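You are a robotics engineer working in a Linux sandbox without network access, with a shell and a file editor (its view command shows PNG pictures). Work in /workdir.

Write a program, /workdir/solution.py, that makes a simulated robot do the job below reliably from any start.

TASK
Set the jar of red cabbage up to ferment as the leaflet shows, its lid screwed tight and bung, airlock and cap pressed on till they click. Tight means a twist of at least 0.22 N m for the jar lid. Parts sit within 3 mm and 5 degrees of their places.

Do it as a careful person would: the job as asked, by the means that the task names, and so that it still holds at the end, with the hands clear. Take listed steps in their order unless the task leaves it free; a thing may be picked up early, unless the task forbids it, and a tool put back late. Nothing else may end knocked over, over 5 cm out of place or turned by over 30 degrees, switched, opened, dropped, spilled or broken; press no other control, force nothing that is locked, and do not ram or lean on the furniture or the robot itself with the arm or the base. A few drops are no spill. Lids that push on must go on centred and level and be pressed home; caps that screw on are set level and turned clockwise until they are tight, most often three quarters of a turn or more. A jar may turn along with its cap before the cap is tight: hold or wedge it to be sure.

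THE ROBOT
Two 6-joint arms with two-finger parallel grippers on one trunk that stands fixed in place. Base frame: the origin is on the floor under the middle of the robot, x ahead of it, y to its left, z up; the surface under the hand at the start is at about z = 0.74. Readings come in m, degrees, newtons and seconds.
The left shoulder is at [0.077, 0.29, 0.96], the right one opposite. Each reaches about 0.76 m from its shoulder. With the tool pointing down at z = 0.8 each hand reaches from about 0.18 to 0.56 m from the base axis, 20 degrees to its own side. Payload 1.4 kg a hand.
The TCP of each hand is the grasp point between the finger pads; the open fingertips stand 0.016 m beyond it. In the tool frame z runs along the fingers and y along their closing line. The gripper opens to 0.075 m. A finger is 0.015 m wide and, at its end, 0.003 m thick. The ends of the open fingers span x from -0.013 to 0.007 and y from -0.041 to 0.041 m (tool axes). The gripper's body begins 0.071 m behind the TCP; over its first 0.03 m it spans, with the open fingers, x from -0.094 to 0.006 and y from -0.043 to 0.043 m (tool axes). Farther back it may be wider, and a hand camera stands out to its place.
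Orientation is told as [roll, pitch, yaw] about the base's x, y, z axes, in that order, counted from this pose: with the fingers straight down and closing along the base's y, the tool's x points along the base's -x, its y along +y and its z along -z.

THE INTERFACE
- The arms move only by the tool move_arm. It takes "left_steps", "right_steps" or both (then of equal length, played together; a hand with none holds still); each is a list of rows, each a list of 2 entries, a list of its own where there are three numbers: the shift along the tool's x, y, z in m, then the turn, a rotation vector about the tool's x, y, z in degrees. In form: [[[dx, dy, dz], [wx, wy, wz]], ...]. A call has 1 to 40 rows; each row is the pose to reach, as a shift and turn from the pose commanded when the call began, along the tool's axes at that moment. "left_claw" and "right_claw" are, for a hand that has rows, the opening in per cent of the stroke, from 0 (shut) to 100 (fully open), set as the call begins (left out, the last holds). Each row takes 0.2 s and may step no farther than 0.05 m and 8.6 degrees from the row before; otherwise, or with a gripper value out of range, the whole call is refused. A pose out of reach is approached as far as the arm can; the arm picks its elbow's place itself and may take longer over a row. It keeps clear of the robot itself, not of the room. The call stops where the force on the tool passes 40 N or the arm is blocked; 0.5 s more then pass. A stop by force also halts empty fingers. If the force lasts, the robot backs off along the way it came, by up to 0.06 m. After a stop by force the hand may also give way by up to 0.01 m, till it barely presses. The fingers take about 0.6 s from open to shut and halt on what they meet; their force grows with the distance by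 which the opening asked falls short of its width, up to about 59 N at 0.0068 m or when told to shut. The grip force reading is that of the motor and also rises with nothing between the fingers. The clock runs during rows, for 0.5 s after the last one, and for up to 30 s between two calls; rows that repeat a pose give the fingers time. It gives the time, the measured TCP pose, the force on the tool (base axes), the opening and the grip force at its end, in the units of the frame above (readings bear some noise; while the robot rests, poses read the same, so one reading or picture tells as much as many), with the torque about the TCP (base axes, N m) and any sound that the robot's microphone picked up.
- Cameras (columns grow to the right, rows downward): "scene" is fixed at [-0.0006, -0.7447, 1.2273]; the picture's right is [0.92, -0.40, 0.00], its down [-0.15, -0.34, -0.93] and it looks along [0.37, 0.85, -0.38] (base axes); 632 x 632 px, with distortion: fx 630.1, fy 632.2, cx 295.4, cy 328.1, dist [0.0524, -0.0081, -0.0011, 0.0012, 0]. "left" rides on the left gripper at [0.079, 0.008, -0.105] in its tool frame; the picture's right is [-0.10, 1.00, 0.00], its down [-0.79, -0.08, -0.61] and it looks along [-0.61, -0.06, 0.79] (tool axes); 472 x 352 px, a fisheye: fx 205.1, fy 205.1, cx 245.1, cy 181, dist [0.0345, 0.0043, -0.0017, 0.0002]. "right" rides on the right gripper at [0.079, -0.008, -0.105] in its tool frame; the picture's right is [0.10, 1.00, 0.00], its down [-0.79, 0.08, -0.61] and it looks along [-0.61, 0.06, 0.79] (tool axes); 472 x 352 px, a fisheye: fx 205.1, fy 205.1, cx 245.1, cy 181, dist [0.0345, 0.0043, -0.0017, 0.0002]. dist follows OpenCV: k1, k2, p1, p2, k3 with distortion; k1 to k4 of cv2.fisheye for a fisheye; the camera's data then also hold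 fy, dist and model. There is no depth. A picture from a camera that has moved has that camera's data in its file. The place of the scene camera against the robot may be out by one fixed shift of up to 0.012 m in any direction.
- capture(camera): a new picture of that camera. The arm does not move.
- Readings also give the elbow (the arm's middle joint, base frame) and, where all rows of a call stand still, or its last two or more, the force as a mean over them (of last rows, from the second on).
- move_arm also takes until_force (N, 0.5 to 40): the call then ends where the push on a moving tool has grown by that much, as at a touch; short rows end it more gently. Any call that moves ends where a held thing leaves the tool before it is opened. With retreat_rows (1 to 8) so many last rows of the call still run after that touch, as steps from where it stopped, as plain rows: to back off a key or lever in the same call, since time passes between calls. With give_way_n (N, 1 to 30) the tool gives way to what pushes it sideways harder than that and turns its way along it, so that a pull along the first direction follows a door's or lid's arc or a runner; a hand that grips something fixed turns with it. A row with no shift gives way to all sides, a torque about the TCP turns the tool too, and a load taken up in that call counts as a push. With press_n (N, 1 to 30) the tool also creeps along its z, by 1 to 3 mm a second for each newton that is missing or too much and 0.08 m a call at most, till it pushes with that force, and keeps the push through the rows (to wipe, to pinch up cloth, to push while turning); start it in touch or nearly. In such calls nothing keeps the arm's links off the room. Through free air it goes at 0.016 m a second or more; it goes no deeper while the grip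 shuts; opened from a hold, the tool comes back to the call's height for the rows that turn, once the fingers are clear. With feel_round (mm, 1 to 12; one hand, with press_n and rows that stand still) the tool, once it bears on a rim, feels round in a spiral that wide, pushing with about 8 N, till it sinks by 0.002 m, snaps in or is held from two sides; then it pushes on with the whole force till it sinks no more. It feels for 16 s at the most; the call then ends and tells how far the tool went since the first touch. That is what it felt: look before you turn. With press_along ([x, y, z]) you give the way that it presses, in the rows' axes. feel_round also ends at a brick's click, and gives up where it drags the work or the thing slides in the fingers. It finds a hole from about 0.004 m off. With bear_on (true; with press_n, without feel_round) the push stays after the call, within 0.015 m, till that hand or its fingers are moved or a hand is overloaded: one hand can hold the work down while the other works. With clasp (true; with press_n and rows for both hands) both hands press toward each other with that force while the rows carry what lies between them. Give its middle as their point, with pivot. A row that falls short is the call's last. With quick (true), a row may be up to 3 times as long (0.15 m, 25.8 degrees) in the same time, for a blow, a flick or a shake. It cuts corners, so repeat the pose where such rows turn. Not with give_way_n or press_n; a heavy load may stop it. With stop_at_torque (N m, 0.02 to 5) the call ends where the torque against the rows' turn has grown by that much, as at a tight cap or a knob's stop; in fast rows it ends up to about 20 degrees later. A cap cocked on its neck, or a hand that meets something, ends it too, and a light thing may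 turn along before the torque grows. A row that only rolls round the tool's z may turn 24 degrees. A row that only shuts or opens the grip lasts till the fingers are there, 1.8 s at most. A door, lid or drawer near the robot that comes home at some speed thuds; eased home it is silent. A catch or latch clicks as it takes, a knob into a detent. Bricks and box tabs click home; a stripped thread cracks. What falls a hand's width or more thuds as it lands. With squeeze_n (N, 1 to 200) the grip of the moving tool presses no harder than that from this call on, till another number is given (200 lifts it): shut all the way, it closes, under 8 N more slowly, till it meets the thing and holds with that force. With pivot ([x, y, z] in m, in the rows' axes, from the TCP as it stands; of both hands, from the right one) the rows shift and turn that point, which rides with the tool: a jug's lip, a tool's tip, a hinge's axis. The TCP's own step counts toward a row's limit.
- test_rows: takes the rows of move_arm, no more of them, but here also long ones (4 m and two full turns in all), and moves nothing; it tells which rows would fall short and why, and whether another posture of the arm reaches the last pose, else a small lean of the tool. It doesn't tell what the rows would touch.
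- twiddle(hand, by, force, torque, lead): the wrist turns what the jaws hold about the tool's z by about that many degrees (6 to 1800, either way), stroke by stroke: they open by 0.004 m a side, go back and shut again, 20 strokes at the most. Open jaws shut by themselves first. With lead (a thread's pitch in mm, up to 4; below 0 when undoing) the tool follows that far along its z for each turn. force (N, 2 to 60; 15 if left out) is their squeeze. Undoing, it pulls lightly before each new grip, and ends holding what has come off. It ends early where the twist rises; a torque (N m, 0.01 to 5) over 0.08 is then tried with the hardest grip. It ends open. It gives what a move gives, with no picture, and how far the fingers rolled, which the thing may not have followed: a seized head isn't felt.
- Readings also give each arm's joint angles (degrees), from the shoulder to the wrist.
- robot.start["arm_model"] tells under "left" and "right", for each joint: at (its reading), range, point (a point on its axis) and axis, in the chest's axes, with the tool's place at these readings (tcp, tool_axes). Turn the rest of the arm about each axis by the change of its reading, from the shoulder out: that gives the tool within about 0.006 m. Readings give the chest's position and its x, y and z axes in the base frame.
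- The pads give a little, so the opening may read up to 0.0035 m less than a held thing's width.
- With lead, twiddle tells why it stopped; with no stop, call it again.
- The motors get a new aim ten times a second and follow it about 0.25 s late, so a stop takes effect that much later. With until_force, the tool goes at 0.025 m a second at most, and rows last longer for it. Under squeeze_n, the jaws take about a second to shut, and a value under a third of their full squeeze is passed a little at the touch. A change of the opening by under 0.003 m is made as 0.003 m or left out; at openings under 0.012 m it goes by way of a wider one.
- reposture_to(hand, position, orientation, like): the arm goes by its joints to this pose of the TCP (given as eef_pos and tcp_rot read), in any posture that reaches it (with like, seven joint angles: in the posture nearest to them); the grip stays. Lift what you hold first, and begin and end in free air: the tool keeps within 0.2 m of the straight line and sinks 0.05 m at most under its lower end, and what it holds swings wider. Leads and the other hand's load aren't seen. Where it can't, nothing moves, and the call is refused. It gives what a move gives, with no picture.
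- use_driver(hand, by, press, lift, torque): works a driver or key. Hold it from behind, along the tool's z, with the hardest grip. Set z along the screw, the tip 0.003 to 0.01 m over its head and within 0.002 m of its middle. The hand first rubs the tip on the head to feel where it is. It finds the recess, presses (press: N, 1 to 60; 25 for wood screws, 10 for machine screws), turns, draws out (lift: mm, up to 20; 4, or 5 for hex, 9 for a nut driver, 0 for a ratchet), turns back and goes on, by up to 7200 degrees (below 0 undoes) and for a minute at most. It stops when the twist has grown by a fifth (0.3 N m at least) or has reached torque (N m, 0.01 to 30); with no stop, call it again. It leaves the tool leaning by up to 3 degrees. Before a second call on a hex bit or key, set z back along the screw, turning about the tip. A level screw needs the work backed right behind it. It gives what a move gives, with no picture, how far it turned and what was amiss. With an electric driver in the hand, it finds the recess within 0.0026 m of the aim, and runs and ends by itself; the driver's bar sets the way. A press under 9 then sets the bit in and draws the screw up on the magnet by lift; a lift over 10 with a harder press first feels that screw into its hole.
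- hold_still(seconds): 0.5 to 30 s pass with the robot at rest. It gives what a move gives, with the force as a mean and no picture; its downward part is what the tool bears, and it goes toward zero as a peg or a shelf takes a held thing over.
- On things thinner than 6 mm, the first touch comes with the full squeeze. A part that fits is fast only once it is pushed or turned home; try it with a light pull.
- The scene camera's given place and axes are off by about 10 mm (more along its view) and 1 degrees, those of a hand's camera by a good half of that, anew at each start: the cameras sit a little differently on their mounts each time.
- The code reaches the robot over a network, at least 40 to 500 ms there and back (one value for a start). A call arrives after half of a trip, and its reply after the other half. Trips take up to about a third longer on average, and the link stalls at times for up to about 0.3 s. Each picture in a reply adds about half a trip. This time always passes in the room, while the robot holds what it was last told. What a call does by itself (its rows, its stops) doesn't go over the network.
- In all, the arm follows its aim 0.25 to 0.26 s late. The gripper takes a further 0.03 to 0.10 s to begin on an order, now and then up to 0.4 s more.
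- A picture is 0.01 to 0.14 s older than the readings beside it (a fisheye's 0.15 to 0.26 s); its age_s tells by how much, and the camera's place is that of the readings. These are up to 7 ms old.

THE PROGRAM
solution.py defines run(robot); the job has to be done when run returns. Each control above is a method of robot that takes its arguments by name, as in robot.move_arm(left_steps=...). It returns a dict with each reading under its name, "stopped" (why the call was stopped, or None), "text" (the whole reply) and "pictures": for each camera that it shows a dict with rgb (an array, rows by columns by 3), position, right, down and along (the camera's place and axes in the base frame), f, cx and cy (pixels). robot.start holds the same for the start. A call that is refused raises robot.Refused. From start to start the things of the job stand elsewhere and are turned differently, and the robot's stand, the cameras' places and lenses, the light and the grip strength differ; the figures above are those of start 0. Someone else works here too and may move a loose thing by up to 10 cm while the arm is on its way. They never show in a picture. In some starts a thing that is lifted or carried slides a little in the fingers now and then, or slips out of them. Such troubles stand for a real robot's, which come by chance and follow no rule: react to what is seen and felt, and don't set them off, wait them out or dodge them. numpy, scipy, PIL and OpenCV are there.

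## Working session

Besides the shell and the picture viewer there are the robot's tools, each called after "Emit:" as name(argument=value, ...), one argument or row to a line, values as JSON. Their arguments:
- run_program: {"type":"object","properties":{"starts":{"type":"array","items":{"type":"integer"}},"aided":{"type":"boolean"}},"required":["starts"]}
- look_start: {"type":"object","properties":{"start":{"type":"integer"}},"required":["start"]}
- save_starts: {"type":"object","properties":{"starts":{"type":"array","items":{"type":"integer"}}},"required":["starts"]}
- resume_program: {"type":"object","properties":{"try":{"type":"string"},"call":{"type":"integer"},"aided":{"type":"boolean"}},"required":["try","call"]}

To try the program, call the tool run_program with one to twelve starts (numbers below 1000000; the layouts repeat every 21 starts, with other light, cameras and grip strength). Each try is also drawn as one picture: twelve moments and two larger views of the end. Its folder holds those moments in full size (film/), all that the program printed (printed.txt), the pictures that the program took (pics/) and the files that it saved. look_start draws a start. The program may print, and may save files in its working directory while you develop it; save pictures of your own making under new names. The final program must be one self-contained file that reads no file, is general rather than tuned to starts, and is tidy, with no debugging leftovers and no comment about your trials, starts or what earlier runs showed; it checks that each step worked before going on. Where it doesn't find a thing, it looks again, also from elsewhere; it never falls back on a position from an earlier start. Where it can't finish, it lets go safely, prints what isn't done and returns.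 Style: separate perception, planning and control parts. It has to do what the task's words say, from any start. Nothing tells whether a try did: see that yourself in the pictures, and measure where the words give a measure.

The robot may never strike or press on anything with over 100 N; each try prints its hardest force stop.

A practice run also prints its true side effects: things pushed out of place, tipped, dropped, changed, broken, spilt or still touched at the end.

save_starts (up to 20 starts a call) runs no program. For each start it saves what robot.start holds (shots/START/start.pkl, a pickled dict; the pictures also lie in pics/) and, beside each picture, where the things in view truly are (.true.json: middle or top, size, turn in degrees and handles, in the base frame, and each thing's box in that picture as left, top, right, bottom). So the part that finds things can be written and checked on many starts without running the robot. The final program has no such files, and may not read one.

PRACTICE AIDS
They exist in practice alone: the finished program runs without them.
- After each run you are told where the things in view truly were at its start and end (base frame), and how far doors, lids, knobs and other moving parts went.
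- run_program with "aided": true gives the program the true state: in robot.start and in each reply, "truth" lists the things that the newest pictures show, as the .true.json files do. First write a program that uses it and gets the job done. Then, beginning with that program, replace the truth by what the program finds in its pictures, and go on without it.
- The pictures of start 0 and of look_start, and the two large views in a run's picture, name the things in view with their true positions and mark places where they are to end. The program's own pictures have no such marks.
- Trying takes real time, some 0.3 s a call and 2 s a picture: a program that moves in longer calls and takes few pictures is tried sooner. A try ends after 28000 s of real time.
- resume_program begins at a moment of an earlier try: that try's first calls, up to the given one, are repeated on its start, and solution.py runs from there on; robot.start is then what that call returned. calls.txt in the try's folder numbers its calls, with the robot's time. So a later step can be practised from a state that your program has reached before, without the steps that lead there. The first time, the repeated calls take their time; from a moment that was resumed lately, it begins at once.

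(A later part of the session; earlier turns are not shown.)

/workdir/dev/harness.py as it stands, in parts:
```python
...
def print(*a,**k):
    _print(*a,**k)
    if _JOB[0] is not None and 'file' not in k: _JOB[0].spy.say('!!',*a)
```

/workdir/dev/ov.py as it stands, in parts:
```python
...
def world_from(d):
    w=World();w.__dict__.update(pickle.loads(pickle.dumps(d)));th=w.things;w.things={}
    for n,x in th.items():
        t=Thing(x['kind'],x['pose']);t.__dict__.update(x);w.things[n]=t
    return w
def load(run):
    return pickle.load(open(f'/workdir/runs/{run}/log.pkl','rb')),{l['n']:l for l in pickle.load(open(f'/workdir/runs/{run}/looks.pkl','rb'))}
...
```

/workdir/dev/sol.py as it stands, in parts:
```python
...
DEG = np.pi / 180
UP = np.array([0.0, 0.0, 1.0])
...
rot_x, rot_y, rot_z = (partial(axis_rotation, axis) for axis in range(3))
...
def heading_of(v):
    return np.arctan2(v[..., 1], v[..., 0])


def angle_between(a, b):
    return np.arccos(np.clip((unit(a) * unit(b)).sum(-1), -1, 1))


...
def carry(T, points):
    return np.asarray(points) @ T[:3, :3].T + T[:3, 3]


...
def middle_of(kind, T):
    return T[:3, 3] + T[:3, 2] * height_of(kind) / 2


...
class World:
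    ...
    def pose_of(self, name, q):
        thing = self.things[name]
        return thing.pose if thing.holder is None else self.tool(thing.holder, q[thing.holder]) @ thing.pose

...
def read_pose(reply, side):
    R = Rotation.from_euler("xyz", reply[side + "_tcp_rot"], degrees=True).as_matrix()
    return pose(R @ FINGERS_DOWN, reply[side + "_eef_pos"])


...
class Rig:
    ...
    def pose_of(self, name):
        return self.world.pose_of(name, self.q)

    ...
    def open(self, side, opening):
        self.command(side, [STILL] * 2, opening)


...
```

Emit:
run_program(
  starts=[210,232,254,276,298,320,342,364,386,408,430,452],
  aided=false,
)

```text
start 210: the program ran to its end; ended at 716 s after 474 calls; force stops 0; side effects: none; picture: runs/038_start210/film.png
truly, at the start (base frame, m): pickling jar middle [0.513, 0.074, 0.815], turned 56.0 degrees; pressing grid middle [0.319, 0.179, 0.763], turned -15.0 degrees; pickle weight middle [0.341, 0.293, 0.748], turned 13.0 degrees; pickle weight middle [0.535, 0.238, 0.748], turned 48.0 degrees; airlock float middle [0.246, 0.07, 0.758], turned -41.0 degrees; jar lid middle [0.524, 0.382, 0.756], turned 165.0 degrees; rubber bung middle [0.426, -0.287, 0.755], turned -81.0 degrees; airlock middle [0.37, 0.044, 0.757], turned -75.0 degrees; airlock cap middle [0.349, -0.17, 0.748], turned -6.0 degrees; airlock stand middle [0.475, -0.08, 0.752], turned -90.0 degrees
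truly, at the end (base frame, m): pickling jar middle [0.512, 0.074, 0.815], turned 55.0 degrees; pressing grid middle [0.511, 0.074, 0.863], turned -5.0 degrees; pickle weight middle [0.512, 0.073, 0.852], turned -13.0 degrees; pickle weight middle [0.511, 0.075, 0.868], turned 27.0 degrees; airlock float middle [0.512, 0.074, 0.956], turned 15.0 degrees; jar lid middle [0.512, 0.074, 0.895], turned 125.0 degrees; rubber bung middle [0.512, 0.074, 0.912], turned -39.0 degrees; airlock middle [0.512, 0.074, 0.945], turned 155.0 degrees; airlock cap middle [0.512, 0.074, 0.98], turned 29.0 degrees

start 232: the program ran to its end; ended at 817 s after 518 calls; force stops 0; side effects: none; picture: runs/038_start232/film.png
truly, at the start (base frame, m): pickling jar middle [0.519, 0.081, 0.815], turned 148.0 degrees; pressing grid middle [0.459, -0.084, 0.763], turned -57.0 degrees; pickle weight middle [0.677, -0.022, 0.748], turned 45.0 degrees; pickle weight middle [0.564, 0.232, 0.748], turned -61.0 degrees; airlock float middle [0.51, -0.193, 0.758], turned 45.0 degrees; jar lid middle [0.729, 0.321, 0.756], turned -73.0 degrees; rubber bung middle [0.274, -0.047, 0.755], turned 47.0 degrees; airlock middle [0.464, -0.254, 0.757], turned -158.0 degrees; airlock cap middle [0.285, -0.234, 0.748], turned -170.0 degrees; airlock stand middle [0.385, -0.216, 0.752], turned -135.0 degrees; leaflet middle [0.665, -0.274, 0.873], turned -136.0 degrees
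truly, at the end (base frame, m): pickling jar middle [0.519, 0.082, 0.815], turned 149.0 degrees; pressing grid middle [0.519, 0.082, 0.863], turned -42.0 degrees; pickle weight middle [0.519, 0.082, 0.852], turned 65.0 degrees; pickle weight middle [0.519, 0.081, 0.868], turned -70.0 degrees; airlock float middle [0.519, 0.082, 0.956], turned 70.0 degrees; jar lid middle [0.519, 0.082, 0.895], turned -98.0 degrees; rubber bung middle [0.519, 0.082, 0.912], turned 81.0 degrees; airlock middle [0.519, 0.082, 0.945], turned 146.0 degrees; airlock cap middle [0.519, 0.082, 0.98], turned -124.0 degrees; cactus middle [0.355, -0.679, 0.82], turned 179.0 degrees; airlock stand middle [0.385, -0.216, 0.752], turned -135.0 degrees

start 254: the program ran to its end; ended at 1080 s after 565 calls; force stops 0; side effects: none; picture: runs/038_start254/film.png
truly, at the start (base frame, m): pickling jar middle [0.576, 0.021, 0.815], turned 118.0 degrees; pressing grid middle [0.401, 0.294, 0.763], turned 165.0 degrees; pickle weight middle [0.414, -0.046, 0.748], turned -150.0 degrees; pickle weight middle [0.529, 0.333, 0.748], turned 67.0 degrees; airlock float middle [0.422, -0.165, 0.758], turned 132.0 degrees; jar lid middle [0.421, 0.54, 0.756], turned -12.0 degrees; rubber bung middle [0.316, -0.176, 0.755], turned -66.0 degrees; airlock middle [0.512, 0.225, 0.757], turned 66.0 degrees; airlock cap middle [0.382, -0.287, 0.748], turned 167.0 degrees; airlock stand middle [0.525, -0.13, 0.752], turned -90.0 degrees
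truly, at the end (base frame, m): pickling jar middle [0.575, 0.021, 0.815], turned 118.0 degrees; pressing grid middle [0.575, 0.021, 0.863], turned 135.0 degrees; pickle weight middle [0.575, 0.022, 0.852], turned -144.0 degrees; pickle weight middle [0.576, 0.021, 0.868], turned 47.0 degrees; airlock float middle [0.574, 0.023, 0.956], turned 134.0 degrees; jar lid middle [0.575, 0.021, 0.895], turned -74.0 degrees; rubber bung middle [0.575, 0.021, 0.912], turned -36.0 degrees; airlock middle [0.575, 0.021, 0.945], turned 149.0 degrees; airlock cap middle [0.575, 0.021, 0.98], turned -153.0 degrees
Fitting the weight 1: the left arm was stopped: stopped in row 5 (left hand): the held thing left the tool; the commanded pose is now the measured one.

start 276: the program ran to its end; ended at 861 s after 589 calls; force stops 0; side effects: none; picture: runs/038_start276/film.png
truly, at the start (base frame, m): pickling jar middle [0.618, 0.075, 0.815], turned -15.0 degrees; pressing grid middle [0.358, 0.093, 0.763], turned 58.0 degrees; pickle weight middle [0.444, 0.023, 0.748], turned 36.0 degrees; pickle weight middle [0.478, 0.196, 0.748], turned -151.0 degrees; airlock float middle [0.212, -0.264, 0.758], turned -147.0 degrees; jar lid middle [0.58, 0.297, 0.756], turned 28.0 degrees; rubber bung middle [0.5, -0.072, 0.755], turned -124.0 degrees; airlock middle [0.48, -0.275, 0.757], turned -25.0 degrees; airlock cap middle [0.342, -0.22, 0.748], turned -119.0 degrees; airlock stand middle [0.385, -0.145, 0.752], turned -135.0 degrees
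truly, at the end (base frame, m): pickling jar middle [0.614, 0.075, 0.815], turned -21.0 degrees; pressing grid middle [0.614, 0.076, 0.863], turned 69.0 degrees; pickle weight middle [0.613, 0.076, 0.868], turned 46.0 degrees; pickle weight middle [0.614, 0.076, 0.852], turned -163.0 degrees; airlock float middle [0.612, 0.075, 0.956], turned -69.0 degrees; jar lid middle [0.614, 0.075, 0.895], turned -4.0 degrees; rubber bung middle [0.614, 0.075, 0.912], turned -107.0 degrees; airlock middle [0.614, 0.075, 0.945], turned -150.0 degrees; airlock cap middle [0.614, 0.075, 0.98], turned -125.0 degrees; cactus middle [0.354, -0.609, 0.82], turned 179.0 degrees
Fitting the float: the left arm was stopped: stopped in row 5 (left hand): the held thing left the tool; the commanded pose is now the measured one.

start 298: the program ran to its end; ended at 857 s after 513 calls; force stops 0; side effects: none; picture: runs/038_start298/film.png
truly, at the start (base frame, m): pickling jar middle [0.597, 0.005, 0.815], turned -107.0 degrees; pressing grid middle [0.647, 0.186, 0.763], turned 78.0 degrees; pickle weight middle [0.406, -0.041, 0.748], turned -121.0 degrees; pickle weight middle [0.53, 0.291, 0.748], turned -138.0 degrees; airlock float middle [0.49, -0.25, 0.758], turned -178.0 degrees; jar lid middle [0.396, 0.342, 0.756], turned -19.0 degrees; rubber bung middle [0.522, -0.127, 0.755], turned 59.0 degrees; airlock middle [0.584, -0.394, 0.757], turned -68.0 degrees; airlock cap middle [0.372, -0.315, 0.748], turned -153.0 degrees; airlock stand middle [0.575, -0.23, 0.752], turned -90.0 degrees
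truly, at the end (base frame, m): pickling jar middle [0.594, 0.003, 0.815], turned -117.0 degrees; pressing grid middle [0.593, 0.003, 0.863], turned 48.0 degrees; pickle weight middle [0.592, 0.003, 0.852], turned -142.0 degrees; pickle weight middle [0.593, 0.003, 0.868], turned 154.0 degrees; airlock float middle [0.594, 0.004, 0.956], turned -142.0 degrees; jar lid middle [0.594, 0.003, 0.895], turned -58.0 degrees; rubber bung middle [0.594, 0.003, 0.912], turned 72.0 degrees; airlock middle [0.594, 0.003, 0.945], turned -165.0 degrees; airlock cap middle [0.594, 0.003, 0.98], turned -154.0 degrees

start 320: the program ran to its end; ended at 926 s after 529 calls; force stops 0; side effects: none; picture: runs/038_start320/film.png
truly, at the start (base frame, m): pickling jar middle [0.554, 0.067, 0.815], turned -150.0 degrees; pressing grid middle [0.43, 0.221, 0.763], turned -107.0 degrees; pickle weight middle [0.578, 0.206, 0.748], turned -27.0 degrees; pickle weight middle [0.395, 0.098, 0.748], turned -40.0 degrees; airlock float middle [0.456, -0.154, 0.758], turned -88.0 degrees; jar lid middle [0.526, 0.43, 0.756], turned -150.0 degrees; rubber bung middle [0.481, -0.315, 0.755], turned 139.0 degrees; airlock middle [0.629, -0.088, 0.757], turned -40.0 degrees; airlock cap middle [0.422, -0.018, 0.748], turned -106.0 degrees; airlock stand middle [0.575, -0.13, 0.752], turned -90.0 degrees
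truly, at the end (base frame, m): pickling jar middle [0.553, 0.067, 0.815], turned -150.0 degrees; pressing grid middle [0.553, 0.067, 0.863], turned -123.0 degrees; pickle weight middle [0.553, 0.066, 0.868], turned -40.0 degrees; pickle weight middle [0.552, 0.067, 0.852], turned -35.0 degrees; airlock float middle [0.55, 0.067, 0.956], turned -70.0 degrees; jar lid middle [0.553, 0.067, 0.895], turned 165.0 degrees; rubber bung middle [0.553, 0.067, 0.912], turned 177.0 degrees; airlock middle [0.553, 0.067, 0.945], turned -140.0 degrees; airlock cap middle [0.553, 0.067, 0.98], turned -86.0 degrees

start 342: the program ran to its end; ended at 852 s after 471 calls; force stops 0; side effects: none; picture: runs/038_start342/film.png
truly, at the start (base frame, m): pickling jar middle [0.518, -0.192, 0.815], turned -92.0 degrees; pressing grid middle [0.649, 0.401, 0.763], turned 160.0 degrees; pickle weight middle [0.45, 0.094, 0.748], turned -146.0 degrees; pickle weight middle [0.54, 0.199, 0.748], turned -46.0 degrees; airlock float middle [0.63, 0.004, 0.758], turned -166.0 degrees; jar lid middle [0.499, 0.345, 0.756], turned -67.0 degrees; rubber bung middle [0.421, -0.329, 0.755], turned 20.0 degrees; airlock middle [0.454, -0.044, 0.757], turned 110.0 degrees; airlock cap middle [0.53, -0.008, 0.748], turned 152.0 degrees; airlock stand middle [0.625, -0.18, 0.752], turned -90.0 degrees
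truly, at the end (base frame, m): pickling jar middle [0.517, -0.192, 0.815], turned -92.0 degrees; pressing grid middle [0.517, -0.192, 0.863], turned 130.0 degrees; pickle weight middle [0.518, -0.193, 0.852], turned -176.0 degrees; pickle weight middle [0.517, -0.192, 0.868], turned -122.0 degrees; airlock float middle [0.518, -0.192, 0.956], turned 174.0 degrees; jar lid middle [0.517, -0.192, 0.895], turned -136.0 degrees; rubber bung middle [0.517, -0.192, 0.912], turned 42.0 degrees; airlock middle [0.517, -0.192, 0.945], turned -170.0 degrees; airlock cap middle [0.517, -0.192, 0.98], turned 132.0 degrees

start 364: the program ran to its end; ended at 589 s after 300 calls; force stops 0; side effects: none; picture: runs/038_start364/film.png
truly, at the start (base frame, m): pickling jar middle [0.569, 0.168, 0.815], turned 167.0 degrees; pressing grid middle [0.422, 0.224, 0.763], turned -47.0 degrees; pickle weight middle [0.518, 0.475, 0.748], turned 120.0 degrees; pickle weight middle [0.547, 0.368, 0.748], turned -157.0 degrees; airlock float middle [0.546, 0.009, 0.758], turned 175.0 degrees; jar lid middle [0.387, 0.069, 0.756], turned -12.0 degrees; rubber bung middle [0.336, -0.188, 0.755], turned 115.0 degrees; airlock middle [0.427, -0.212, 0.757], turned 23.0 degrees; airlock cap middle [0.416, -0.046, 0.748], turned 72.0 degrees; airlock stand middle [0.525, -0.18, 0.752], turned -90.0 degrees
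truly, at the end (base frame, m): pickling jar middle [0.569, 0.168, 0.815], turned 167.0 degrees; pressing grid middle [0.569, 0.169, 0.863], turned -52.0 degrees; pickle weight middle [0.533, 0.398, 0.76], turned 118.0 degrees; pickle weight middle [0.547, 0.368, 0.748], turned -157.0 degrees; airlock float middle [0.546, 0.009, 0.758], turned 175.0 degrees; jar lid middle [0.387, 0.069, 0.756], turned -12.0 degrees; rubber bung middle [0.336, -0.188, 0.755], turned 115.0 degrees; airlock middle [0.427, -0.212, 0.757], turned 23.0 degrees; airlock cap middle [0.416, -0.046, 0.748], turned 72.0 degrees
Fitting the weight 1: the left arm was stopped: stopped in row 5 (left hand): the held thing left the tool; the commanded pose is now the measured one.
Fitting the weight 1: the weight 1 isn't where it was.
Fitting the weight 1: the weight 1 isn't where it was.
Fitting the weight 1: the weight 1 isn't where it was.
Fitting the weight 1: the weight 1 isn't where it was.
Fitting the weight 1: the weight 1 isn't where it was.
Fitting the weight 1: the weight 1 can't be found.
Giving up (the weight 1 could not be fitted). Not fitted: weight 1, weight 2, lid, bung, airlock, float, cap.

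start 386: the program ran to its end; ended at 823 s after 521 calls; force stops 0; side effects: none; picture: runs/038_start386/film.png
truly, at the start (base frame, m): pickling jar middle [0.4, -0.207, 0.815], turned 106.0 degrees; pressing grid middle [0.565, 0.166, 0.763], turned 7.0 degrees; pickle weight middle [0.411, 0.196, 0.748], turned -34.0 degrees; pickle weight middle [0.588, 0.38, 0.748], turned 12.0 degrees; airlock float middle [0.321, 0.007, 0.758], turned -163.0 degrees; jar lid middle [0.417, 0.398, 0.756], turned 60.0 degrees; rubber bung middle [0.461, 0.118, 0.755], turned 127.0 degrees; airlock middle [0.389, -0.011, 0.757], turned -84.0 degrees; airlock cap middle [0.555, -0.268, 0.748], turned -93.0 degrees; airlock stand middle [0.525, -0.18, 0.752], turned -90.0 degrees
truly, at the end (base frame, m): pickling jar middle [0.398, -0.207, 0.815], turned 104.0 degrees; pressing grid middle [0.397, -0.207, 0.863], turned -40.0 degrees; pickle weight middle [0.397, -0.206, 0.852], turned -62.0 degrees; pickle weight middle [0.397, -0.206, 0.868], turned -85.0 degrees; airlock float middle [0.398, -0.207, 0.956], turned 162.0 degrees; jar lid middle [0.398, -0.207, 0.895], turned -8.0 degrees; rubber bung middle [0.398, -0.207, 0.912], turned 100.0 degrees; airlock middle [0.398, -0.207, 0.945], turned 128.0 degrees; airlock cap middle [0.398, -0.207, 0.98], turned -108.0 degrees
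Fitting the grid: the grid isn't where it was.

start 408: the program ran to its end; ended at 843 s after 550 calls; force stops 0; side effects: none; picture: runs/038_start408/film.png
truly, at the start (base frame, m): pickling jar middle [0.569, 0.064, 0.815], turned 143.0 degrees; pressing grid middle [0.414, 0.333, 0.763], turned 146.0 degrees; pickle weight middle [0.591, 0.337, 0.748], turned 180.0 degrees; pickle weight middle [0.38, 0.166, 0.748], turned -98.0 degrees; airlock float middle [0.394, -0.093, 0.758], turned 2.0 degrees; jar lid middle [0.469, 0.47, 0.756], turned -2.0 degrees; rubber bung middle [0.341, -0.142, 0.755], turned 169.0 degrees; airlock middle [0.437, 0.015, 0.757], turned -108.0 degrees; airlock cap middle [0.326, -0.025, 0.748], turned 152.0 degrees; airlock stand middle [0.525, -0.08, 0.752], turned -90.0 degrees
truly, at the end (base frame, m): pickling jar middle [0.567, 0.064, 0.815], turned 142.0 degrees; pressing grid middle [0.567, 0.063, 0.863], turned 100.0 degrees; pickle weight middle [0.566, 0.064, 0.868], turned 154.0 degrees; pickle weight middle [0.566, 0.064, 0.852], turned -103.0 degrees; airlock float middle [0.567, 0.063, 0.956], turned 48.0 degrees; jar lid middle [0.567, 0.064, 0.895], turned -47.0 degrees; rubber bung middle [0.567, 0.064, 0.912], turned -163.0 degrees; airlock middle [0.567, 0.064, 0.945], turned 155.0 degrees; airlock cap middle [0.567, 0.064, 0.98], turned 177.0 degrees
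Fitting the grid: the grid isn't where it was.

start 430: the program ran to its end; ended at 953 s after 554 calls; force stops 0; side effects: none; picture: runs/038_start430/film.png
truly, at the start (base frame, m): pickling jar middle [0.535, -0.02, 0.815], turned -90.0 degrees; pressing grid middle [0.434, 0.218, 0.763], turned 111.0 degrees; pickle weight middle [0.392, -0.056, 0.748], turned 147.0 degrees; pickle weight middle [0.539, 0.138, 0.748], turned 32.0 degrees; airlock float middle [0.508, -0.119, 0.758], turned -62.0 degrees; jar lid middle [0.474, 0.363, 0.756], turned 16.0 degrees; rubber bung middle [0.496, -0.241, 0.755], turned -103.0 degrees; airlock middle [0.536, -0.345, 0.757], turned -98.0 degrees; airlock cap middle [0.567, -0.116, 0.748], turned 1.0 degrees; airlock stand middle [0.575, -0.23, 0.752], turned -90.0 degrees
truly, at the end (base frame, m): pickling jar middle [0.533, -0.021, 0.815], turned -99.0 degrees; pressing grid middle [0.533, -0.021, 0.863], turned 76.0 degrees; pickle weight middle [0.533, -0.02, 0.852], turned 137.0 degrees; airlock float middle [0.533, -0.021, 0.956], turned -72.0 degrees; jar lid middle [0.533, -0.021, 0.895], turned -38.0 degrees; rubber bung middle [0.533, -0.021, 0.912], turned -83.0 degrees; airlock middle [0.533, -0.021, 0.945], turned -149.0 degrees; airlock cap middle [0.533, -0.021, 0.98], turned -54.0 degrees
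Fitting the weight 2: the weight 2 isn't where it was.

start 452: the program ran to its end; ended at 844 s after 473 calls; force stops 0; side effects: none; picture: runs/038_start452/film.png
truly, at the start (base frame, m): pickling jar middle [0.542, 0.126, 0.815], turned -44.0 degrees; pressing grid middle [0.328, 0.347, 0.763], turned -96.0 degrees; pickle weight middle [0.574, 0.263, 0.748], turned -60.0 degrees; pickle weight middle [0.435, 0.335, 0.748], turned 144.0 degrees; airlock float middle [0.297, 0.112, 0.758], turned -29.0 degrees; jar lid middle [0.352, 0.573, 0.756], turned -162.0 degrees; rubber bung middle [0.454, 0.243, 0.755], turned -12.0 degrees; airlock middle [0.355, 0.016, 0.757], turned -63.0 degrees; airlock cap middle [0.488, -0.153, 0.748], turned -99.0 degrees; airlock stand middle [0.525, -0.03, 0.752], turned -90.0 degrees
truly, at the end (base frame, m): pickling jar middle [0.542, 0.126, 0.815], turned -45.0 degrees; pressing grid middle [0.541, 0.126, 0.863], turned -137.0 degrees; pickle weight middle [0.542, 0.126, 0.868], turned -70.0 degrees; pickle weight middle [0.542, 0.126, 0.852], turned 123.0 degrees; airlock float middle [0.541, 0.126, 0.956], turned 2.0 degrees; jar lid middle [0.542, 0.126, 0.895], turned 138.0 degrees; rubber bung middle [0.542, 0.126, 0.912], turned -33.0 degrees; airlock middle [0.542, 0.126, 0.945], turned 157.0 degrees; airlock cap middle [0.542, 0.126, 0.98], turned -69.0 degrees
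```

View /workdir/runs/038_start364/film.png

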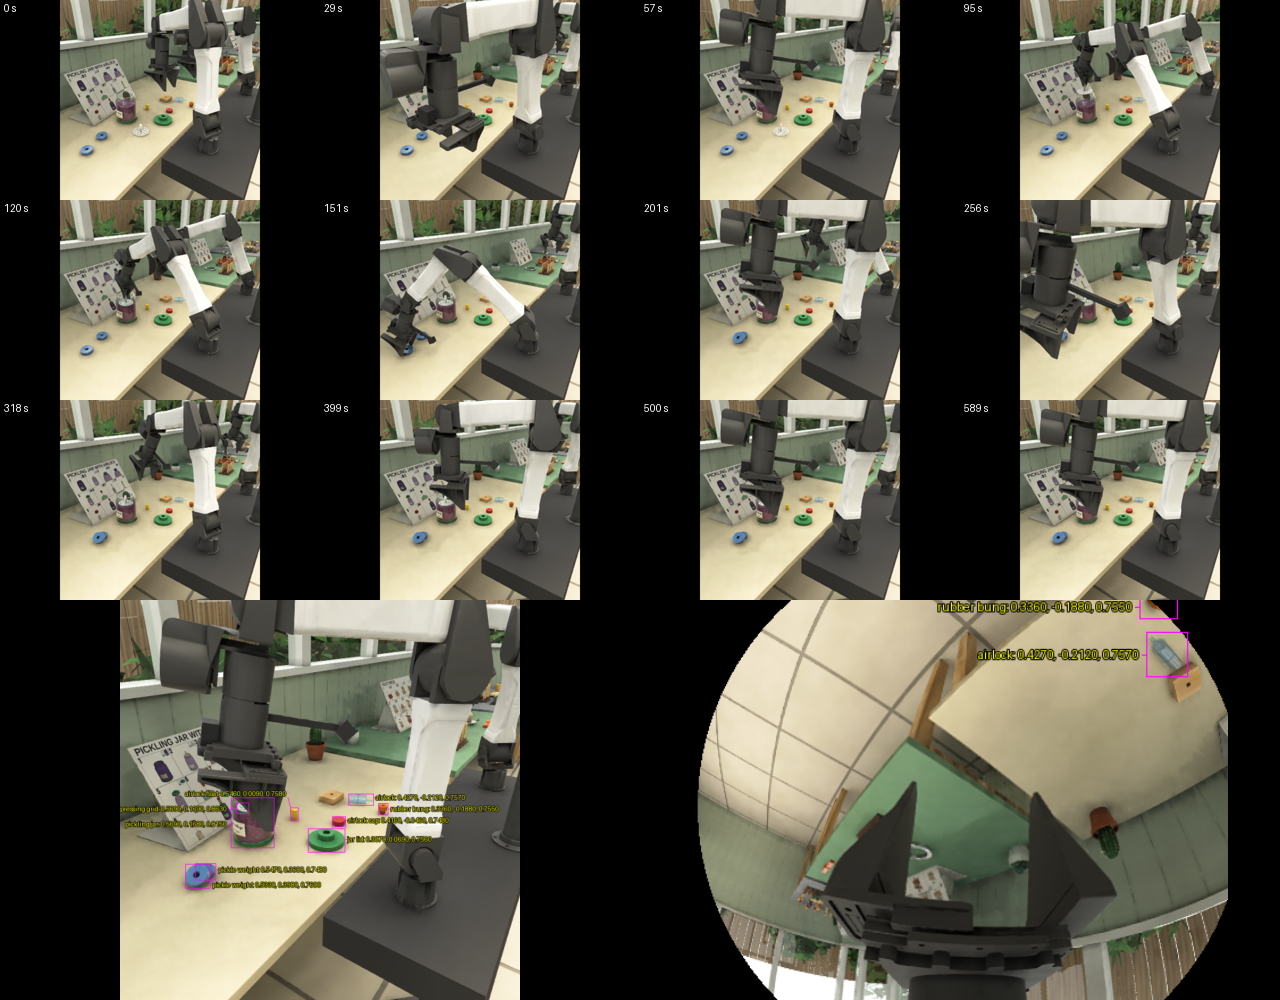

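View /workdir/runs/038_start430/film.png

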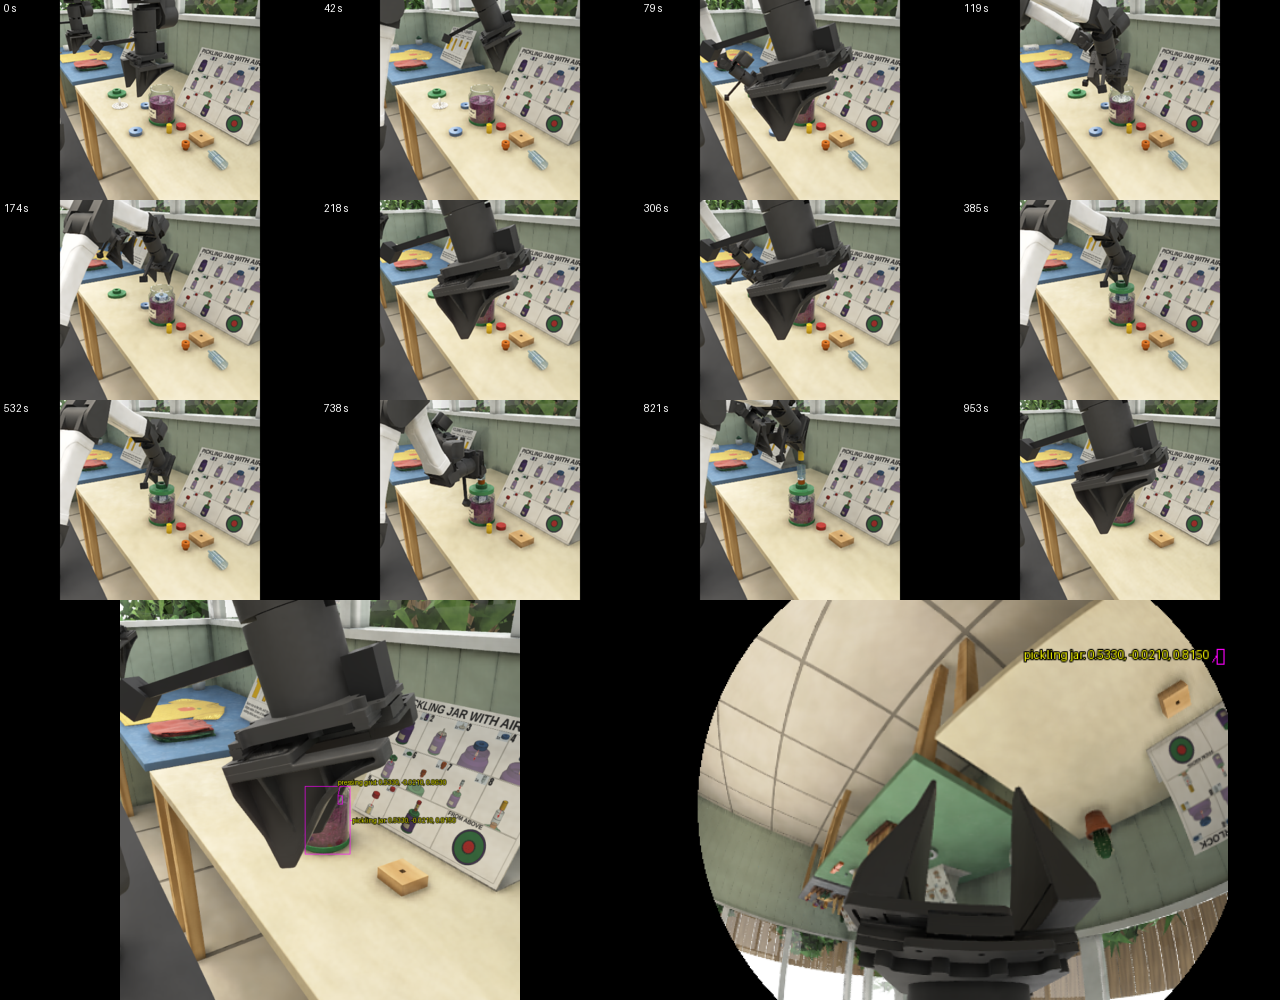

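```bash
cd /workdir; ls runs/038_start364 runs/038_start364/film; ls runs/038_start364/pics | wc -l; ls runs/038_start364/pics | head -8; head -5 runs/038_start364/calls.txt | cut -c1-300
```

```text
runs/038_start364:
calls.txt
film
film.png
pics
printed.txt
solution.py

runs/038_start364/film:
00_0s.png
01_29s.png
02_57s.png
03_95s.png
04_120s.png
05_151s.png
06_201s.png
07_256s.png
08_318s.png
09_399s.png
10_500s.png
11_589s.png
262
000_left.json
000_left.png
000_right.json
000_right.png
000_scene.json
000_scene.png
004_left.json
004_left.png
1 4.5 s move_arm
2 7.9 s move_arm
3 8.3 s capture
4 11.1 s move_arm
5 11.4 s capture
```

```bash
cd /workdir && cat dev/drop.py; cat dev/stk.py; cat dev/mont.py; ls runs | wc -l; ls runs | sed 's/_.*//' | uniq -c | tail -14 | tr '\n' ' '; du -sh runs; df -h /workdir | tail -1
```

```text
"""drop.py prefix... : how weights, grid and float move as they are let go"""
import sys,glob,re,pickle,numpy as np
sys.path.insert(0,'/workdir/dev')
from sol import *
NM={'weight':'pickle weight','float':'airlock float','grid':'pressing grid'}
for part in('grid','weight 1','weight 2','float'):
  print('==',part)
  for d in sorted(sum([glob.glob(f'/workdir/runs/{p}*') for p in sys.argv[1:]],[])):
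    try: L=open(d+'/trace.txt').read().split('\n');log=pickle.load(open(d+'/log.pkl','rb'))
    except Exception: continue
    on=False
    for l in L:
        if l.startswith('-- enter '): on=l[9:].strip()==part;continue
        if l[:2] in('!!','=='): on=False
        m=on and re.match(r'#(\d+) t\d+ move (.) n2 .*claw',l)
        if not m: continue
        n=int(m.group(1));side='left' if m.group(2)=='l' else 'right';T=read_pose(log[n][2],side);R=rot_z(-(heading_of(T[:3,1])-np.pi/2))
        def pos(n,nm):
            tr=log[n][2].get('truth') or [];j=[np.array(x['centre']) for x in tr if x['name']=='pickling jar']
            c=[np.array(x['centre'])-j[0]*[1,1,0]-[0,0,.74] for x in tr if x['name']==nm and j]
            c=[x for x in c if length(x[:2])<.012]
            return R@max(c,key=lambda x:x[2])*1000 if c else np.full(3,np.nan)
        k=NM[part.split()[0]];a,b=pos(n-1,k),pos(n+1,k);g0,g1=pos(n-1,NM['grid']),pos(n+1,NM['grid'])
        dh=R@(T[:3,3]-read_pose(log[n-3][2],side)[:3,3])*1000 if log[n-3][0]=='move_arm' else np.zeros(3)
        f=lambda v:'(%4.1f,%4.1f)'%tuple(v[:2])
        print('%-7s %s tilt%3.0f fall%3.0f from%s jump%s end%s grid%s>%s hand%s w%.1f'%(d.split('/')[-1].replace('start',''),side[0],angle_between(T[:3,2],-UP)/DEG,a[2]-b[2],f(a),f(b-a),f(b),f(g0),f(g1),f(dh),log[n-3][2][side+'_grip_width']*1000))
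        on=False
"""stk.py run n0 n1: estimate of the stack's parts against the jar"""
import sys;sys.path.insert(0,'/workdir/dev')
from ov import *
run=sys.argv[1];looks={l['n']:l for l in pickle.load(open(f'/workdir/runs/{run}/looks.pkl','rb'))}
for n,l in looks.items():
    if not int(sys.argv[2])<=n<=int(sys.argv[3]): continue
    w=world_from(l['after']);j=w.things['jar'].pose[:3,3];s=''
    for name in ('lid','bung','airlock','float','cap'):
        T=w.pose_of(name,l['q'])
        if length((T[:3,3]-j)[:2])<0.02:
            s+=' %s b%s t%s'%(name,((T[:3,3]-j)*1000)[:2].round(1),((carry(T,UP*height_of(name))-j)*1000)[:2].round(1))
    print(n,l['cams'],s)
import sys,glob,cv2,numpy as np
# mont.py run cols scale crop(x0,y0,x1,y1 or -) n1 n2 ...
run,cols,sc,crop=sys.argv[1],int(sys.argv[2]),float(sys.argv[3]),sys.argv[4]
import pickle
log=pickle.load(open(f'/workdir/runs/{run}/log.pkl','rb'))
ims=[]
for n in sys.argv[5:]:
    for cam,p in log[int(n)][2]['pictures'].items():
        im=p['rgb'][...,::-1].copy()
        if crop!='-' and cam!='scene':
            x0,y0,x1,y1=map(int,crop.split(','));im=im[y0:y1,x0:x1]
        im=cv2.resize(im,None,fx=sc,fy=sc,interpolation=cv2.INTER_CUBIC)
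        if ims and im.shape!=ims[0].shape: im=cv2.resize(im,ims[0].shape[1::-1],interpolation=cv2.INTER_AREA)
        cv2.putText(im,f'{n} {cam}',(4,14),0,0.5,(0,255,255),1);ims.append(im)
while len(ims)%cols: ims.append(ims[0]*0)
cv2.imwrite('/workdir/pics/m.png',np.vstack([np.hstack(ims[i:i+cols]) for i in range(0,len(ims),cols)]))
102
      6 025       2 026       1 027       6 028       1 029       1 030       1 031       1 032       1 033      12 034      12 035      12 036       1 037      12 038 10G	runs
/dev/vda        252G   12G   70G  15% /
```

```bash
cd /workdir && python3 dev/drop.py 035 036 2>&1 | awk '/== float/{p=1} p' | cut -c1-75; ls runs/038_start320/pics | tail -30 | grep png | tr '\n' ' '; tail -62 runs/038_start320/calls.txt | tr '\n' ';' | sed 's/ s / /g;s/move_arm/m/g;s/capture/c/g'
```

```text
== float
035_64  l tilt 56 fall 25 from( 0.0, 0.0) jump( 0.0, 0.0) end( 0.0, 0.0) gr
035_65  l tilt 58 fall 24 from( 0.5,-0.9) jump( 0.0, 0.0) end( 0.5,-0.9) gr
035_67  r tilt 58 fall 23 from( 1.4, 0.3) jump(-0.8, 0.5) end( 0.5, 0.8) gr
035_68  l tilt 51 fall 23 from(-0.4, 0.9) jump(-0.9,-0.4) end(-1.3, 0.5) gr
035_69  r tilt 49 fall 26 from( 0.0, 0.0) jump(-2.2,-0.5) end(-2.2,-0.5) gr
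035_73  r tilt 54 fall 25 from( 1.4, 0.3) jump( 0.0, 0.0) end( 1.4, 0.3) gr
035_75  l tilt 51 fall 27 from( 1.3,-0.5) jump(-2.7, 0.9) end(-1.3, 0.5) gr
035_76  r tilt 41 fall 25 from( 1.4, 2.5) jump(-1.2, 0.7) end( 0.2, 3.2) gr
035_78  l tilt 32 fall 24 from( 0.0, 0.0) jump( 1.0, 0.2) end( 1.0, 0.2) gr
035_80  l tilt 28 fall 25 from( 0.0, 0.0) jump( 0.0, 0.0) end( 0.0, 0.0) gr
035_82  l tilt 48 fall 26 from( 1.3,-0.5) jump(-0.9,-0.4) end( 0.4,-0.9) gr
036_101 l tilt 28 fall 23 from(-1.0,-0.3) jump( 0.0, 0.0) end(-1.0,-0.3) gr
036_104 r tilt 38 fall 25 from( 0.0, 0.0) jump( 2.1,-0.7) end( 2.1,-0.7) gr
036_84  l tilt 41 fall 24 from(-0.9,-0.4) jump( 0.0, 0.0) end(-0.9,-0.4) gr
036_85  l tilt 55 fall 23 from(-0.9,-0.4) jump( 0.0, 0.0) end(-0.9,-0.4) gr
036_86  l tilt 57 fall 25 from(-0.4,-1.3) jump( 0.0, 0.0) end(-0.4,-1.3) gr
036_87  l tilt102 fall 21 from(-0.9,-0.4) jump( 0.0, 0.0) end(-0.9,-0.4) gr
036_89  l tilt 51 fall 24 from(-0.9,-0.4) jump(-1.3, 0.5) end(-2.2, 0.1) gr
036_90  r tilt 48 fall 23 from( 0.0, 0.0) jump( 0.3, 1.0) end( 0.3, 1.0) gr
036_94  r tilt 54 fall 23 from( 0.0, 0.0) jump(-0.4, 1.4) end(-0.4, 1.4) gr
036_96  l tilt 49 fall 26 from(-0.9,-0.4) jump(-1.3, 0.5) end(-2.2, 0.1) gr
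036_97  l tilt 52 fall 31 from(-0.7, 0.7) jump(-0.1,-1.4) end(-0.7,-0.7) gr
036_99  l tilt 32 fall 24 from(-1.2, 0.8) jump( 2.0, 0.4) end( 0.8, 1.2) gr
528_right.png 531_left.png 532_right.png 535_left.png 537_left.png 545_left.png 547_left.png 550_left.png 551_right.png 554_left.png 555_right.png 557_left.png 558_right.png 578_left.png 579_right.png 468 824.3 m;469 825.7 m;470 827.1 m;471 828.5 m;472 830.0 m;473 830.3 c;474 830.8 c;475 832.7 m;476 834.1 m;477 834.5 c;478 834.9 c;479 836.9 m;480 838.9 m;481 839.2 c;482 839.7 c;483 845.8 m;484 849.9 m;485 850.2 c;486 852.3 m;487 852.7 c;488 854.6 m;489 856.0 m;490 857.5 m;491 858.9 m;492 861.5 m;493 863.5 m;494 863.9 c;495 868.3 m;496 868.6 c;497 870.9 m;498 876.4 m;499 876.7 c;500 877.2 c;501 879.4 m;502 880.9 m;503 881.2 c;504 881.6 c;505 884.1 m;506 884.4 c;507 884.9 c;508 886.8 m;509 888.2 m;510 889.7 m;511 891.1 m;512 892.5 m;513 894.0 m;514 895.4 m;515 896.8 m;516 898.2 m;517 899.8 m;518 901.2 m;519 902.6 m;520 904.0 m;521 905.5 m;522 906.9 m;523 908.9 m;524 911.2 m;525 913.2 m;526 913.5 c;527 914.0 c;528 920.3 m;529 925.8 m;
```

```bash
cd /workdir && cat > dev/drop2.py <<'E'
import sys,glob,re,pickle,numpy as np
sys.path.insert(0,'/workdir/dev')
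from ov import *
np.set_printoptions(precision=1,suppress=True)
for d in sorted(sum([glob.glob(f'/workdir/runs/{p}*') for p in sys.argv[1:]],[])):
    try: L=open(d+'/trace.txt').read().split('\n');log=pickle.load(open(d+'/log.pkl','rb'));looks={l['n']:l for l in pickle.load(open(d+'/looks.pkl','rb'))}
    except Exception: continue
    on=False
    for l in L:
        if l.startswith('-- enter '): on=l[9:].strip()=='float';continue
        if l[:2] in('!!','=='): on=False
        m=on and re.match(r'#(\d+) t\d+ move (.) n2 .*claw',l)
        if not m: continue
        n=int(m.group(1));side='left' if m.group(2)=='l' else 'right';T=read_pose(log[n][2],side);R=rot_z(-(heading_of(T[:3,1])-np.pi/2))
        def get(ns,nm):
            for k in ns:
                for x in log[k][2].get('truth') or []:
                    if x['name']==nm: return x
        j=np.array(get([n-1,n-2],'airlock')['centre']);a=get([n-1,n-2],'airlock float');b=get(range(n+1,n+6),'airlock float')
        f=lambda v:'(%4.1f,%4.1f)'%tuple((R@v*1000)[:2])
        lk=looks[n-1];w=world_from(lk['after']);F=w.pose_of('float',lk['q']);A=carry(w.things['airlock'].pose,UP*.07)
        nxt=min(k for k in looks if k>n);w2=world_from(looks[nxt]['after'])
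        Tb=read_pose(log[n-3][2],side)
        print('%-7s %s h%3.0f tilt%s>%s from%s jump%s end%s est bot%s top%s inh%s hand%s seen%s'%(d.split('/')[-1].replace('start',''),side[0],angle_between(T[:3,2],-UP)/DEG,a['tilt'],b['tilt'],f(np.array(a['centre'])-j),f(np.array(b['centre'])-a['centre']),f(np.array(b['centre'])-j),f(F[:3,3]-A),f(carry(F,UP*.036)-A),carry(w.things['float'].pose,UP*.035)[::2]*1000,f(T[:3,3]-Tb[:3,3]),f(middle_of('float',w2.things['float'].pose)-carry(w2.things['airlock'].pose,UP*.05))))
        on=False
print(b)
E
python3 dev/drop2.py 034 035 036
```

```text
034_43  l h 54 tilt1>0 from( 0.9, 0.4) jump( 2.2,-0.1) end( 3.1, 0.3) est bot( 1.0, 0.4) top( 0.9, 0.4) inh[0.5 3.7] hand( 0.0,-0.1) seen( 1.7, 0.7)
034_44  l h 58 tilt0>0 from( 1.8,-1.3) jump( 0.0, 0.0) end( 1.8,-1.3) est bot( 1.7,-1.2) top( 1.7,-1.0) inh[-1.8  5.2] hand( 0.1,-0.0) seen( 1.0,-0.9)
034_46  r h 57 tilt0>0 from(-0.9, 0.5) jump( 0.9,-0.5) end( 0.0, 0.0) est bot( 0.2, 0.2) top( 0.2, 0.3) inh[-0.2  7. ] hand( 0.5,-0.4) seen( 0.2, 0.2)
034_47  l h 51 tilt1>0 from( 0.4,-0.9) jump(-0.4, 0.9) end( 0.0, 0.0) est bot( 0.8,-0.3) top( 1.0,-0.3) inh[-0.8  5.7] hand( 0.6, 0.2) seen(-0.0,-0.1)
034_52  r h 54 tilt0>0 from( 0.0, 0.0) jump( 0.0, 0.0) end( 0.0, 0.0) est bot( 0.3, 0.1) top( 0.3,-0.1) inh[-0.8  5.3] hand( 0.1,-0.2) seen(-0.1,-0.0)
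034_54  r h 54 tilt1>0 from( 1.4, 0.2) jump(-1.4,-0.2) end( 0.0, 0.0) est bot( 0.6, 0.1) top( 0.5,-0.0) inh[-2.   4.5] hand(-0.4, 0.2) seen(-0.1, 0.4)
034_58  l h 55 tilt1>0 from( 0.4,-0.9) jump(-0.4, 0.9) end( 0.0, 0.0) est bot( 0.9,-0.1) top( 1.1,-0.1) inh[0.7 4.7] hand(-0.1, 1.0) seen( 0.8, 0.3)
034_60  l h 33 tilt1>0 from( 0.9, 0.3) jump( 0.0, 0.0) end( 0.9, 0.3) est bot( 0.7, 0.2) top( 0.6, 0.1) inh[0.6 4.1] hand( 0.1, 0.4) seen( 0.6,-0.2)
034_61  l h 46 tilt0>0 from( 0.4,-0.9) jump( 0.0, 0.0) end( 0.4,-0.9) est bot( 0.9,-0.3) top( 1.1,-0.3) inh[0.1 5.3] hand(-0.4,-0.1) seen( 0.7,-0.2)
035_64  l h 56 tilt1>0 from( 0.0, 0.0) jump( 0.0, 0.0) end( 0.0, 0.0) est bot( 1.3,-0.1) top( 1.2,-0.2) inh[1.5 5.7] hand(-0.0, 0.1) seen( 0.4, 0.1)
035_65  l h 58 tilt1>0 from( 0.5,-0.9) jump( 0.0, 0.0) end( 0.5,-0.9) est bot( 0.9, 0.3) top( 0.9, 0.1) inh[1.7 5.3] hand( 0.7,-0.2) seen( 0.7, 0.1)
035_67  r h 58 tilt0>0 from( 1.4, 0.3) jump(-0.8, 0.5) end( 0.5, 0.8) est bot( 1.0, 0.3) top( 0.9, 0.1) inh[1.6 6.6] hand( 0.0, 0.0) seen( 0.2, 0.3)
035_68  l h 51 tilt2>0 from(-0.4, 0.9) jump(-0.9,-0.4) end(-1.3, 0.5) est bot( 0.0, 0.7) top( 0.2, 0.8) inh[2.9 6.1] hand( 1.4, 0.5) seen(-0.7, 0.7)
035_69  r h 49 tilt1>0 from( 0.0, 0.0) jump(-2.2,-0.5) end(-2.2,-0.5) est bot(-0.3, 0.2) top( 0.0, 0.1) inh[-0.5  8.3] hand( 0.2,-0.3) seen(-1.6,-0.6)
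035_73  r h 54 tilt1>0 from( 1.4, 0.3) jump( 0.0, 0.0) end( 1.4, 0.3) est bot( 0.7, 0.1) top( 0.6, 0.1) inh[-0.3  5.2] hand( 1.5,-0.3) seen( 1.4, 0.3)
035_75  l h 51 tilt5>0 from( 1.3,-0.5) jump(-2.7, 0.9) end(-1.3, 0.5) est bot( 1.2, 0.3) top( 1.2, 0.3) inh[-1.5  4.5] hand(-0.3,-0.6) seen(-0.8, 0.2)
035_76  r h 41 tilt4>0 from( 1.4, 2.5) jump(-1.2, 0.7) end( 0.2, 3.2) est bot( 0.2, 3.0) top( 0.1, 3.1) inh[0.3 7.8] hand( 0.1,-1.4) seen( 0.2, 0.2)
035_78  l h 32 tilt0>0 from( 0.0, 0.0) jump( 1.0, 0.2) end( 1.0, 0.2) est bot( 0.9, 0.1) top( 0.8, 0.1) inh[0.6 9.1] hand(-0.0,-0.3) seen( 0.6, 0.0)
035_80  l h 28 tilt1>0 from( 0.0, 0.0) jump( 0.0, 0.0) end( 0.0, 0.0) est bot(-0.1, 0.4) top( 0.1, 0.4) inh[0.9 6.3] hand(-0.1, 0.1) seen( 0.4, 0.4)
035_82  l h 48 tilt2>0 from( 1.3,-0.5) jump(-0.9,-0.4) end( 0.4,-0.9) est bot( 0.9,-0.4) top( 1.2,-0.5) inh[0.7 6.2] hand( 0.6, 0.5) seen(-0.1,-0.4)
036_101 l h 28 tilt0>0 from(-1.0,-0.3) jump( 0.0, 0.0) end(-1.0,-0.3) est bot(-0.4,-0.7) top(-0.5,-0.6) inh[1.2 7.9] hand( 0.7,-0.4) seen(-0.5,-0.9)
036_104 r h 38 tilt1>0 from( 0.0, 0.0) jump( 2.1,-0.7) end( 2.1,-0.7) est bot( 0.3,-0.2) top( 0.4,-0.3) inh[0.4 6.8] hand( 0.7,-0.1) seen( 1.4,-0.8)
036_84  l h 41 tilt0>0 from(-0.9,-0.4) jump( 0.0, 0.0) end(-0.9,-0.4) est bot(-0.2,-0.2) top(-0.5,-0.3) inh[1.3 7.8] hand( 0.9, 0.6) seen(-0.5,-0.2)
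036_85  l h 55 tilt1>0 from(-0.9,-0.4) jump( 0.0, 0.0) end(-0.9,-0.4) est bot(-0.2,-0.6) top(-0.2,-0.6) inh[1.3 4.6] hand( 0.4,-0.1) seen(-0.4,-0.3)
036_86  l h 57 tilt1>0 from(-0.4,-1.3) jump( 0.0, 0.0) end(-0.4,-1.3) est bot(-0.1,-0.8) top(-0.2,-0.8) inh[1.3 5.8] hand(-0.1,-0.0) seen(-0.4,-1.0)
036_87  l h102 tilt0>0 from(-0.9,-0.4) jump( 0.0, 0.0) end(-0.9,-0.4) est bot( 0.4,-0.3) top( 0.7, 0.0) inh[ 1.9 10.6] hand( 0.2,-0.4) seen( 0.0,-0.7)
036_89  l h 51 tilt1>0 from(-0.9,-0.4) jump(-1.3, 0.5) end(-2.2, 0.1) est bot( 0.4, 0.3) top( 0.4, 0.2) inh[2.5 7.3] hand( 1.0, 0.6) seen( 0.1, 0.3)
036_90  r h 48 tilt0>0 from( 0.0, 0.0) jump( 0.3, 1.0) end( 0.3, 1.0) est bot( 0.5, 0.4) top( 0.3, 0.5) inh[0.1 7.5] hand( 0.7,-1.0) seen( 0.6, 1.3)
036_94  r h 54 tilt1>0 from( 0.0, 0.0) jump(-0.4, 1.4) end(-0.4, 1.4) est bot( 0.0,-0.4) top(-0.1,-0.4) inh[0.4 5.7] hand( 0.0, 0.2) seen( 0.0, 1.0)
036_96  l h 49 tilt3>0 from(-0.9,-0.4) jump(-1.3, 0.5) end(-2.2, 0.1) est bot(-0.4,-0.0) top(-0.3,-0.1) inh[-0.   6.1] hand(-0.2, 0.2) seen(-1.2, 0.1)
036_97  l h 52 tilt1>0 from(-0.7, 0.7) jump(-0.1,-1.4) end(-0.7,-0.7) est bot(-0.6, 0.1) top(-0.6, 0.1) inh[3.  9.5] hand( 0.1, 1.4) seen(-0.6,-0.7)
036_99  l h 32 tilt1>0 from(-1.2, 0.8) jump( 2.0, 0.4) end( 0.8, 1.2) est bot( 0.0, 0.7) top(-0.1, 0.8) inh[-1.1  8.2] hand( 1.0,-0.5) seen( 1.2, 1.6)
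{'name': 'airlock float', 'centre': [0.517, 0.228, 0.956], 'size': [0.022, 0.022, 0.036], 'yaw': 115.0, 'tilt': 0, 'foot_top_z': [0.938, 0.974]}
```

```bash
cd /workdir && for f in runs/*/trace.txt; do grep -B3 "STOP.*left the tool" $f | awk -v r=$(echo $f | cut -d/ -f2) '/^--/{s=$0} /^#.* move/{prev=cur;cur=$0} /STOP/{match(cur,/n[0-9]+ d\[[^]]*\]/);a=substr(cur,RSTART,RLENGTH);match(cur,/-> p\[[^]]*\]/);b=substr(cur,RSTART,RLENGTH);match(cur,/row [0-9]+/);print r,s,a,b,substr(cur,RSTART,RLENGTH)}'; done; grep -h -A0 "left the tool" runs/*/printed.txt | cut -d: -f1 | sort | uniq -c
```

```text
025_start13  n6 d[-30.6   2.2 -24.2] -> p[687.9  63.4 823.4] row 5
025_start13 -- n7 d[-41.5   1.9 -33. ] -> p[ 490.6 -187.7  816.9] row 5
026_start17  n26 d[ 31.8 -23.4 -83.5] -> p[795.8 256.4 780.9] row 2
026_start17 -- n6 d[-34.2  -0.1 -23.1] -> p[748.6 419.8 811.2] row 5
028_start0  n6 d[-16.2  -0.9 -33. ] -> p[340.8 291.3 796.8] row 6
028_start0 -- n6 d[-15.4  -1.3 -33.5] -> p[532.4 237.7 797.3] row 6
028_start11  n6 d[-13.9   1.5 -33.6] -> p[434.1 335.4 795.1] row 6
028_start9 -- has_moved bung n3 d[0. 0. 0.] -> p[ 332.1 -193.5  770.8] row 3
033_start0  n7 d[ -0.4   1.  -51.6] -> p[372.2  24.5 815.3] row 7
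035_start67  n6 d[-26.1  -2.3 -26.2] -> p[403.  -41.4 797.8] row 5
036_start84 -- bring cap n15 d[ -16.6  225.7 -325.9] -> p[436.3 -66.3 927.6] row 6
036_start87 -- bring float n21 d[  -5.9  278.4 -493.5] -> p[ 526.1   17.3 1056.6] row 16
     12 --
      2 Fitting the airlock
      1 Fitting the bung
      1 Fitting the cap
      2 Fitting the float
      1 Fitting the grid
      2 Fitting the lid
      5 Fitting the weight 1
      1 Fitting the weight 2
```

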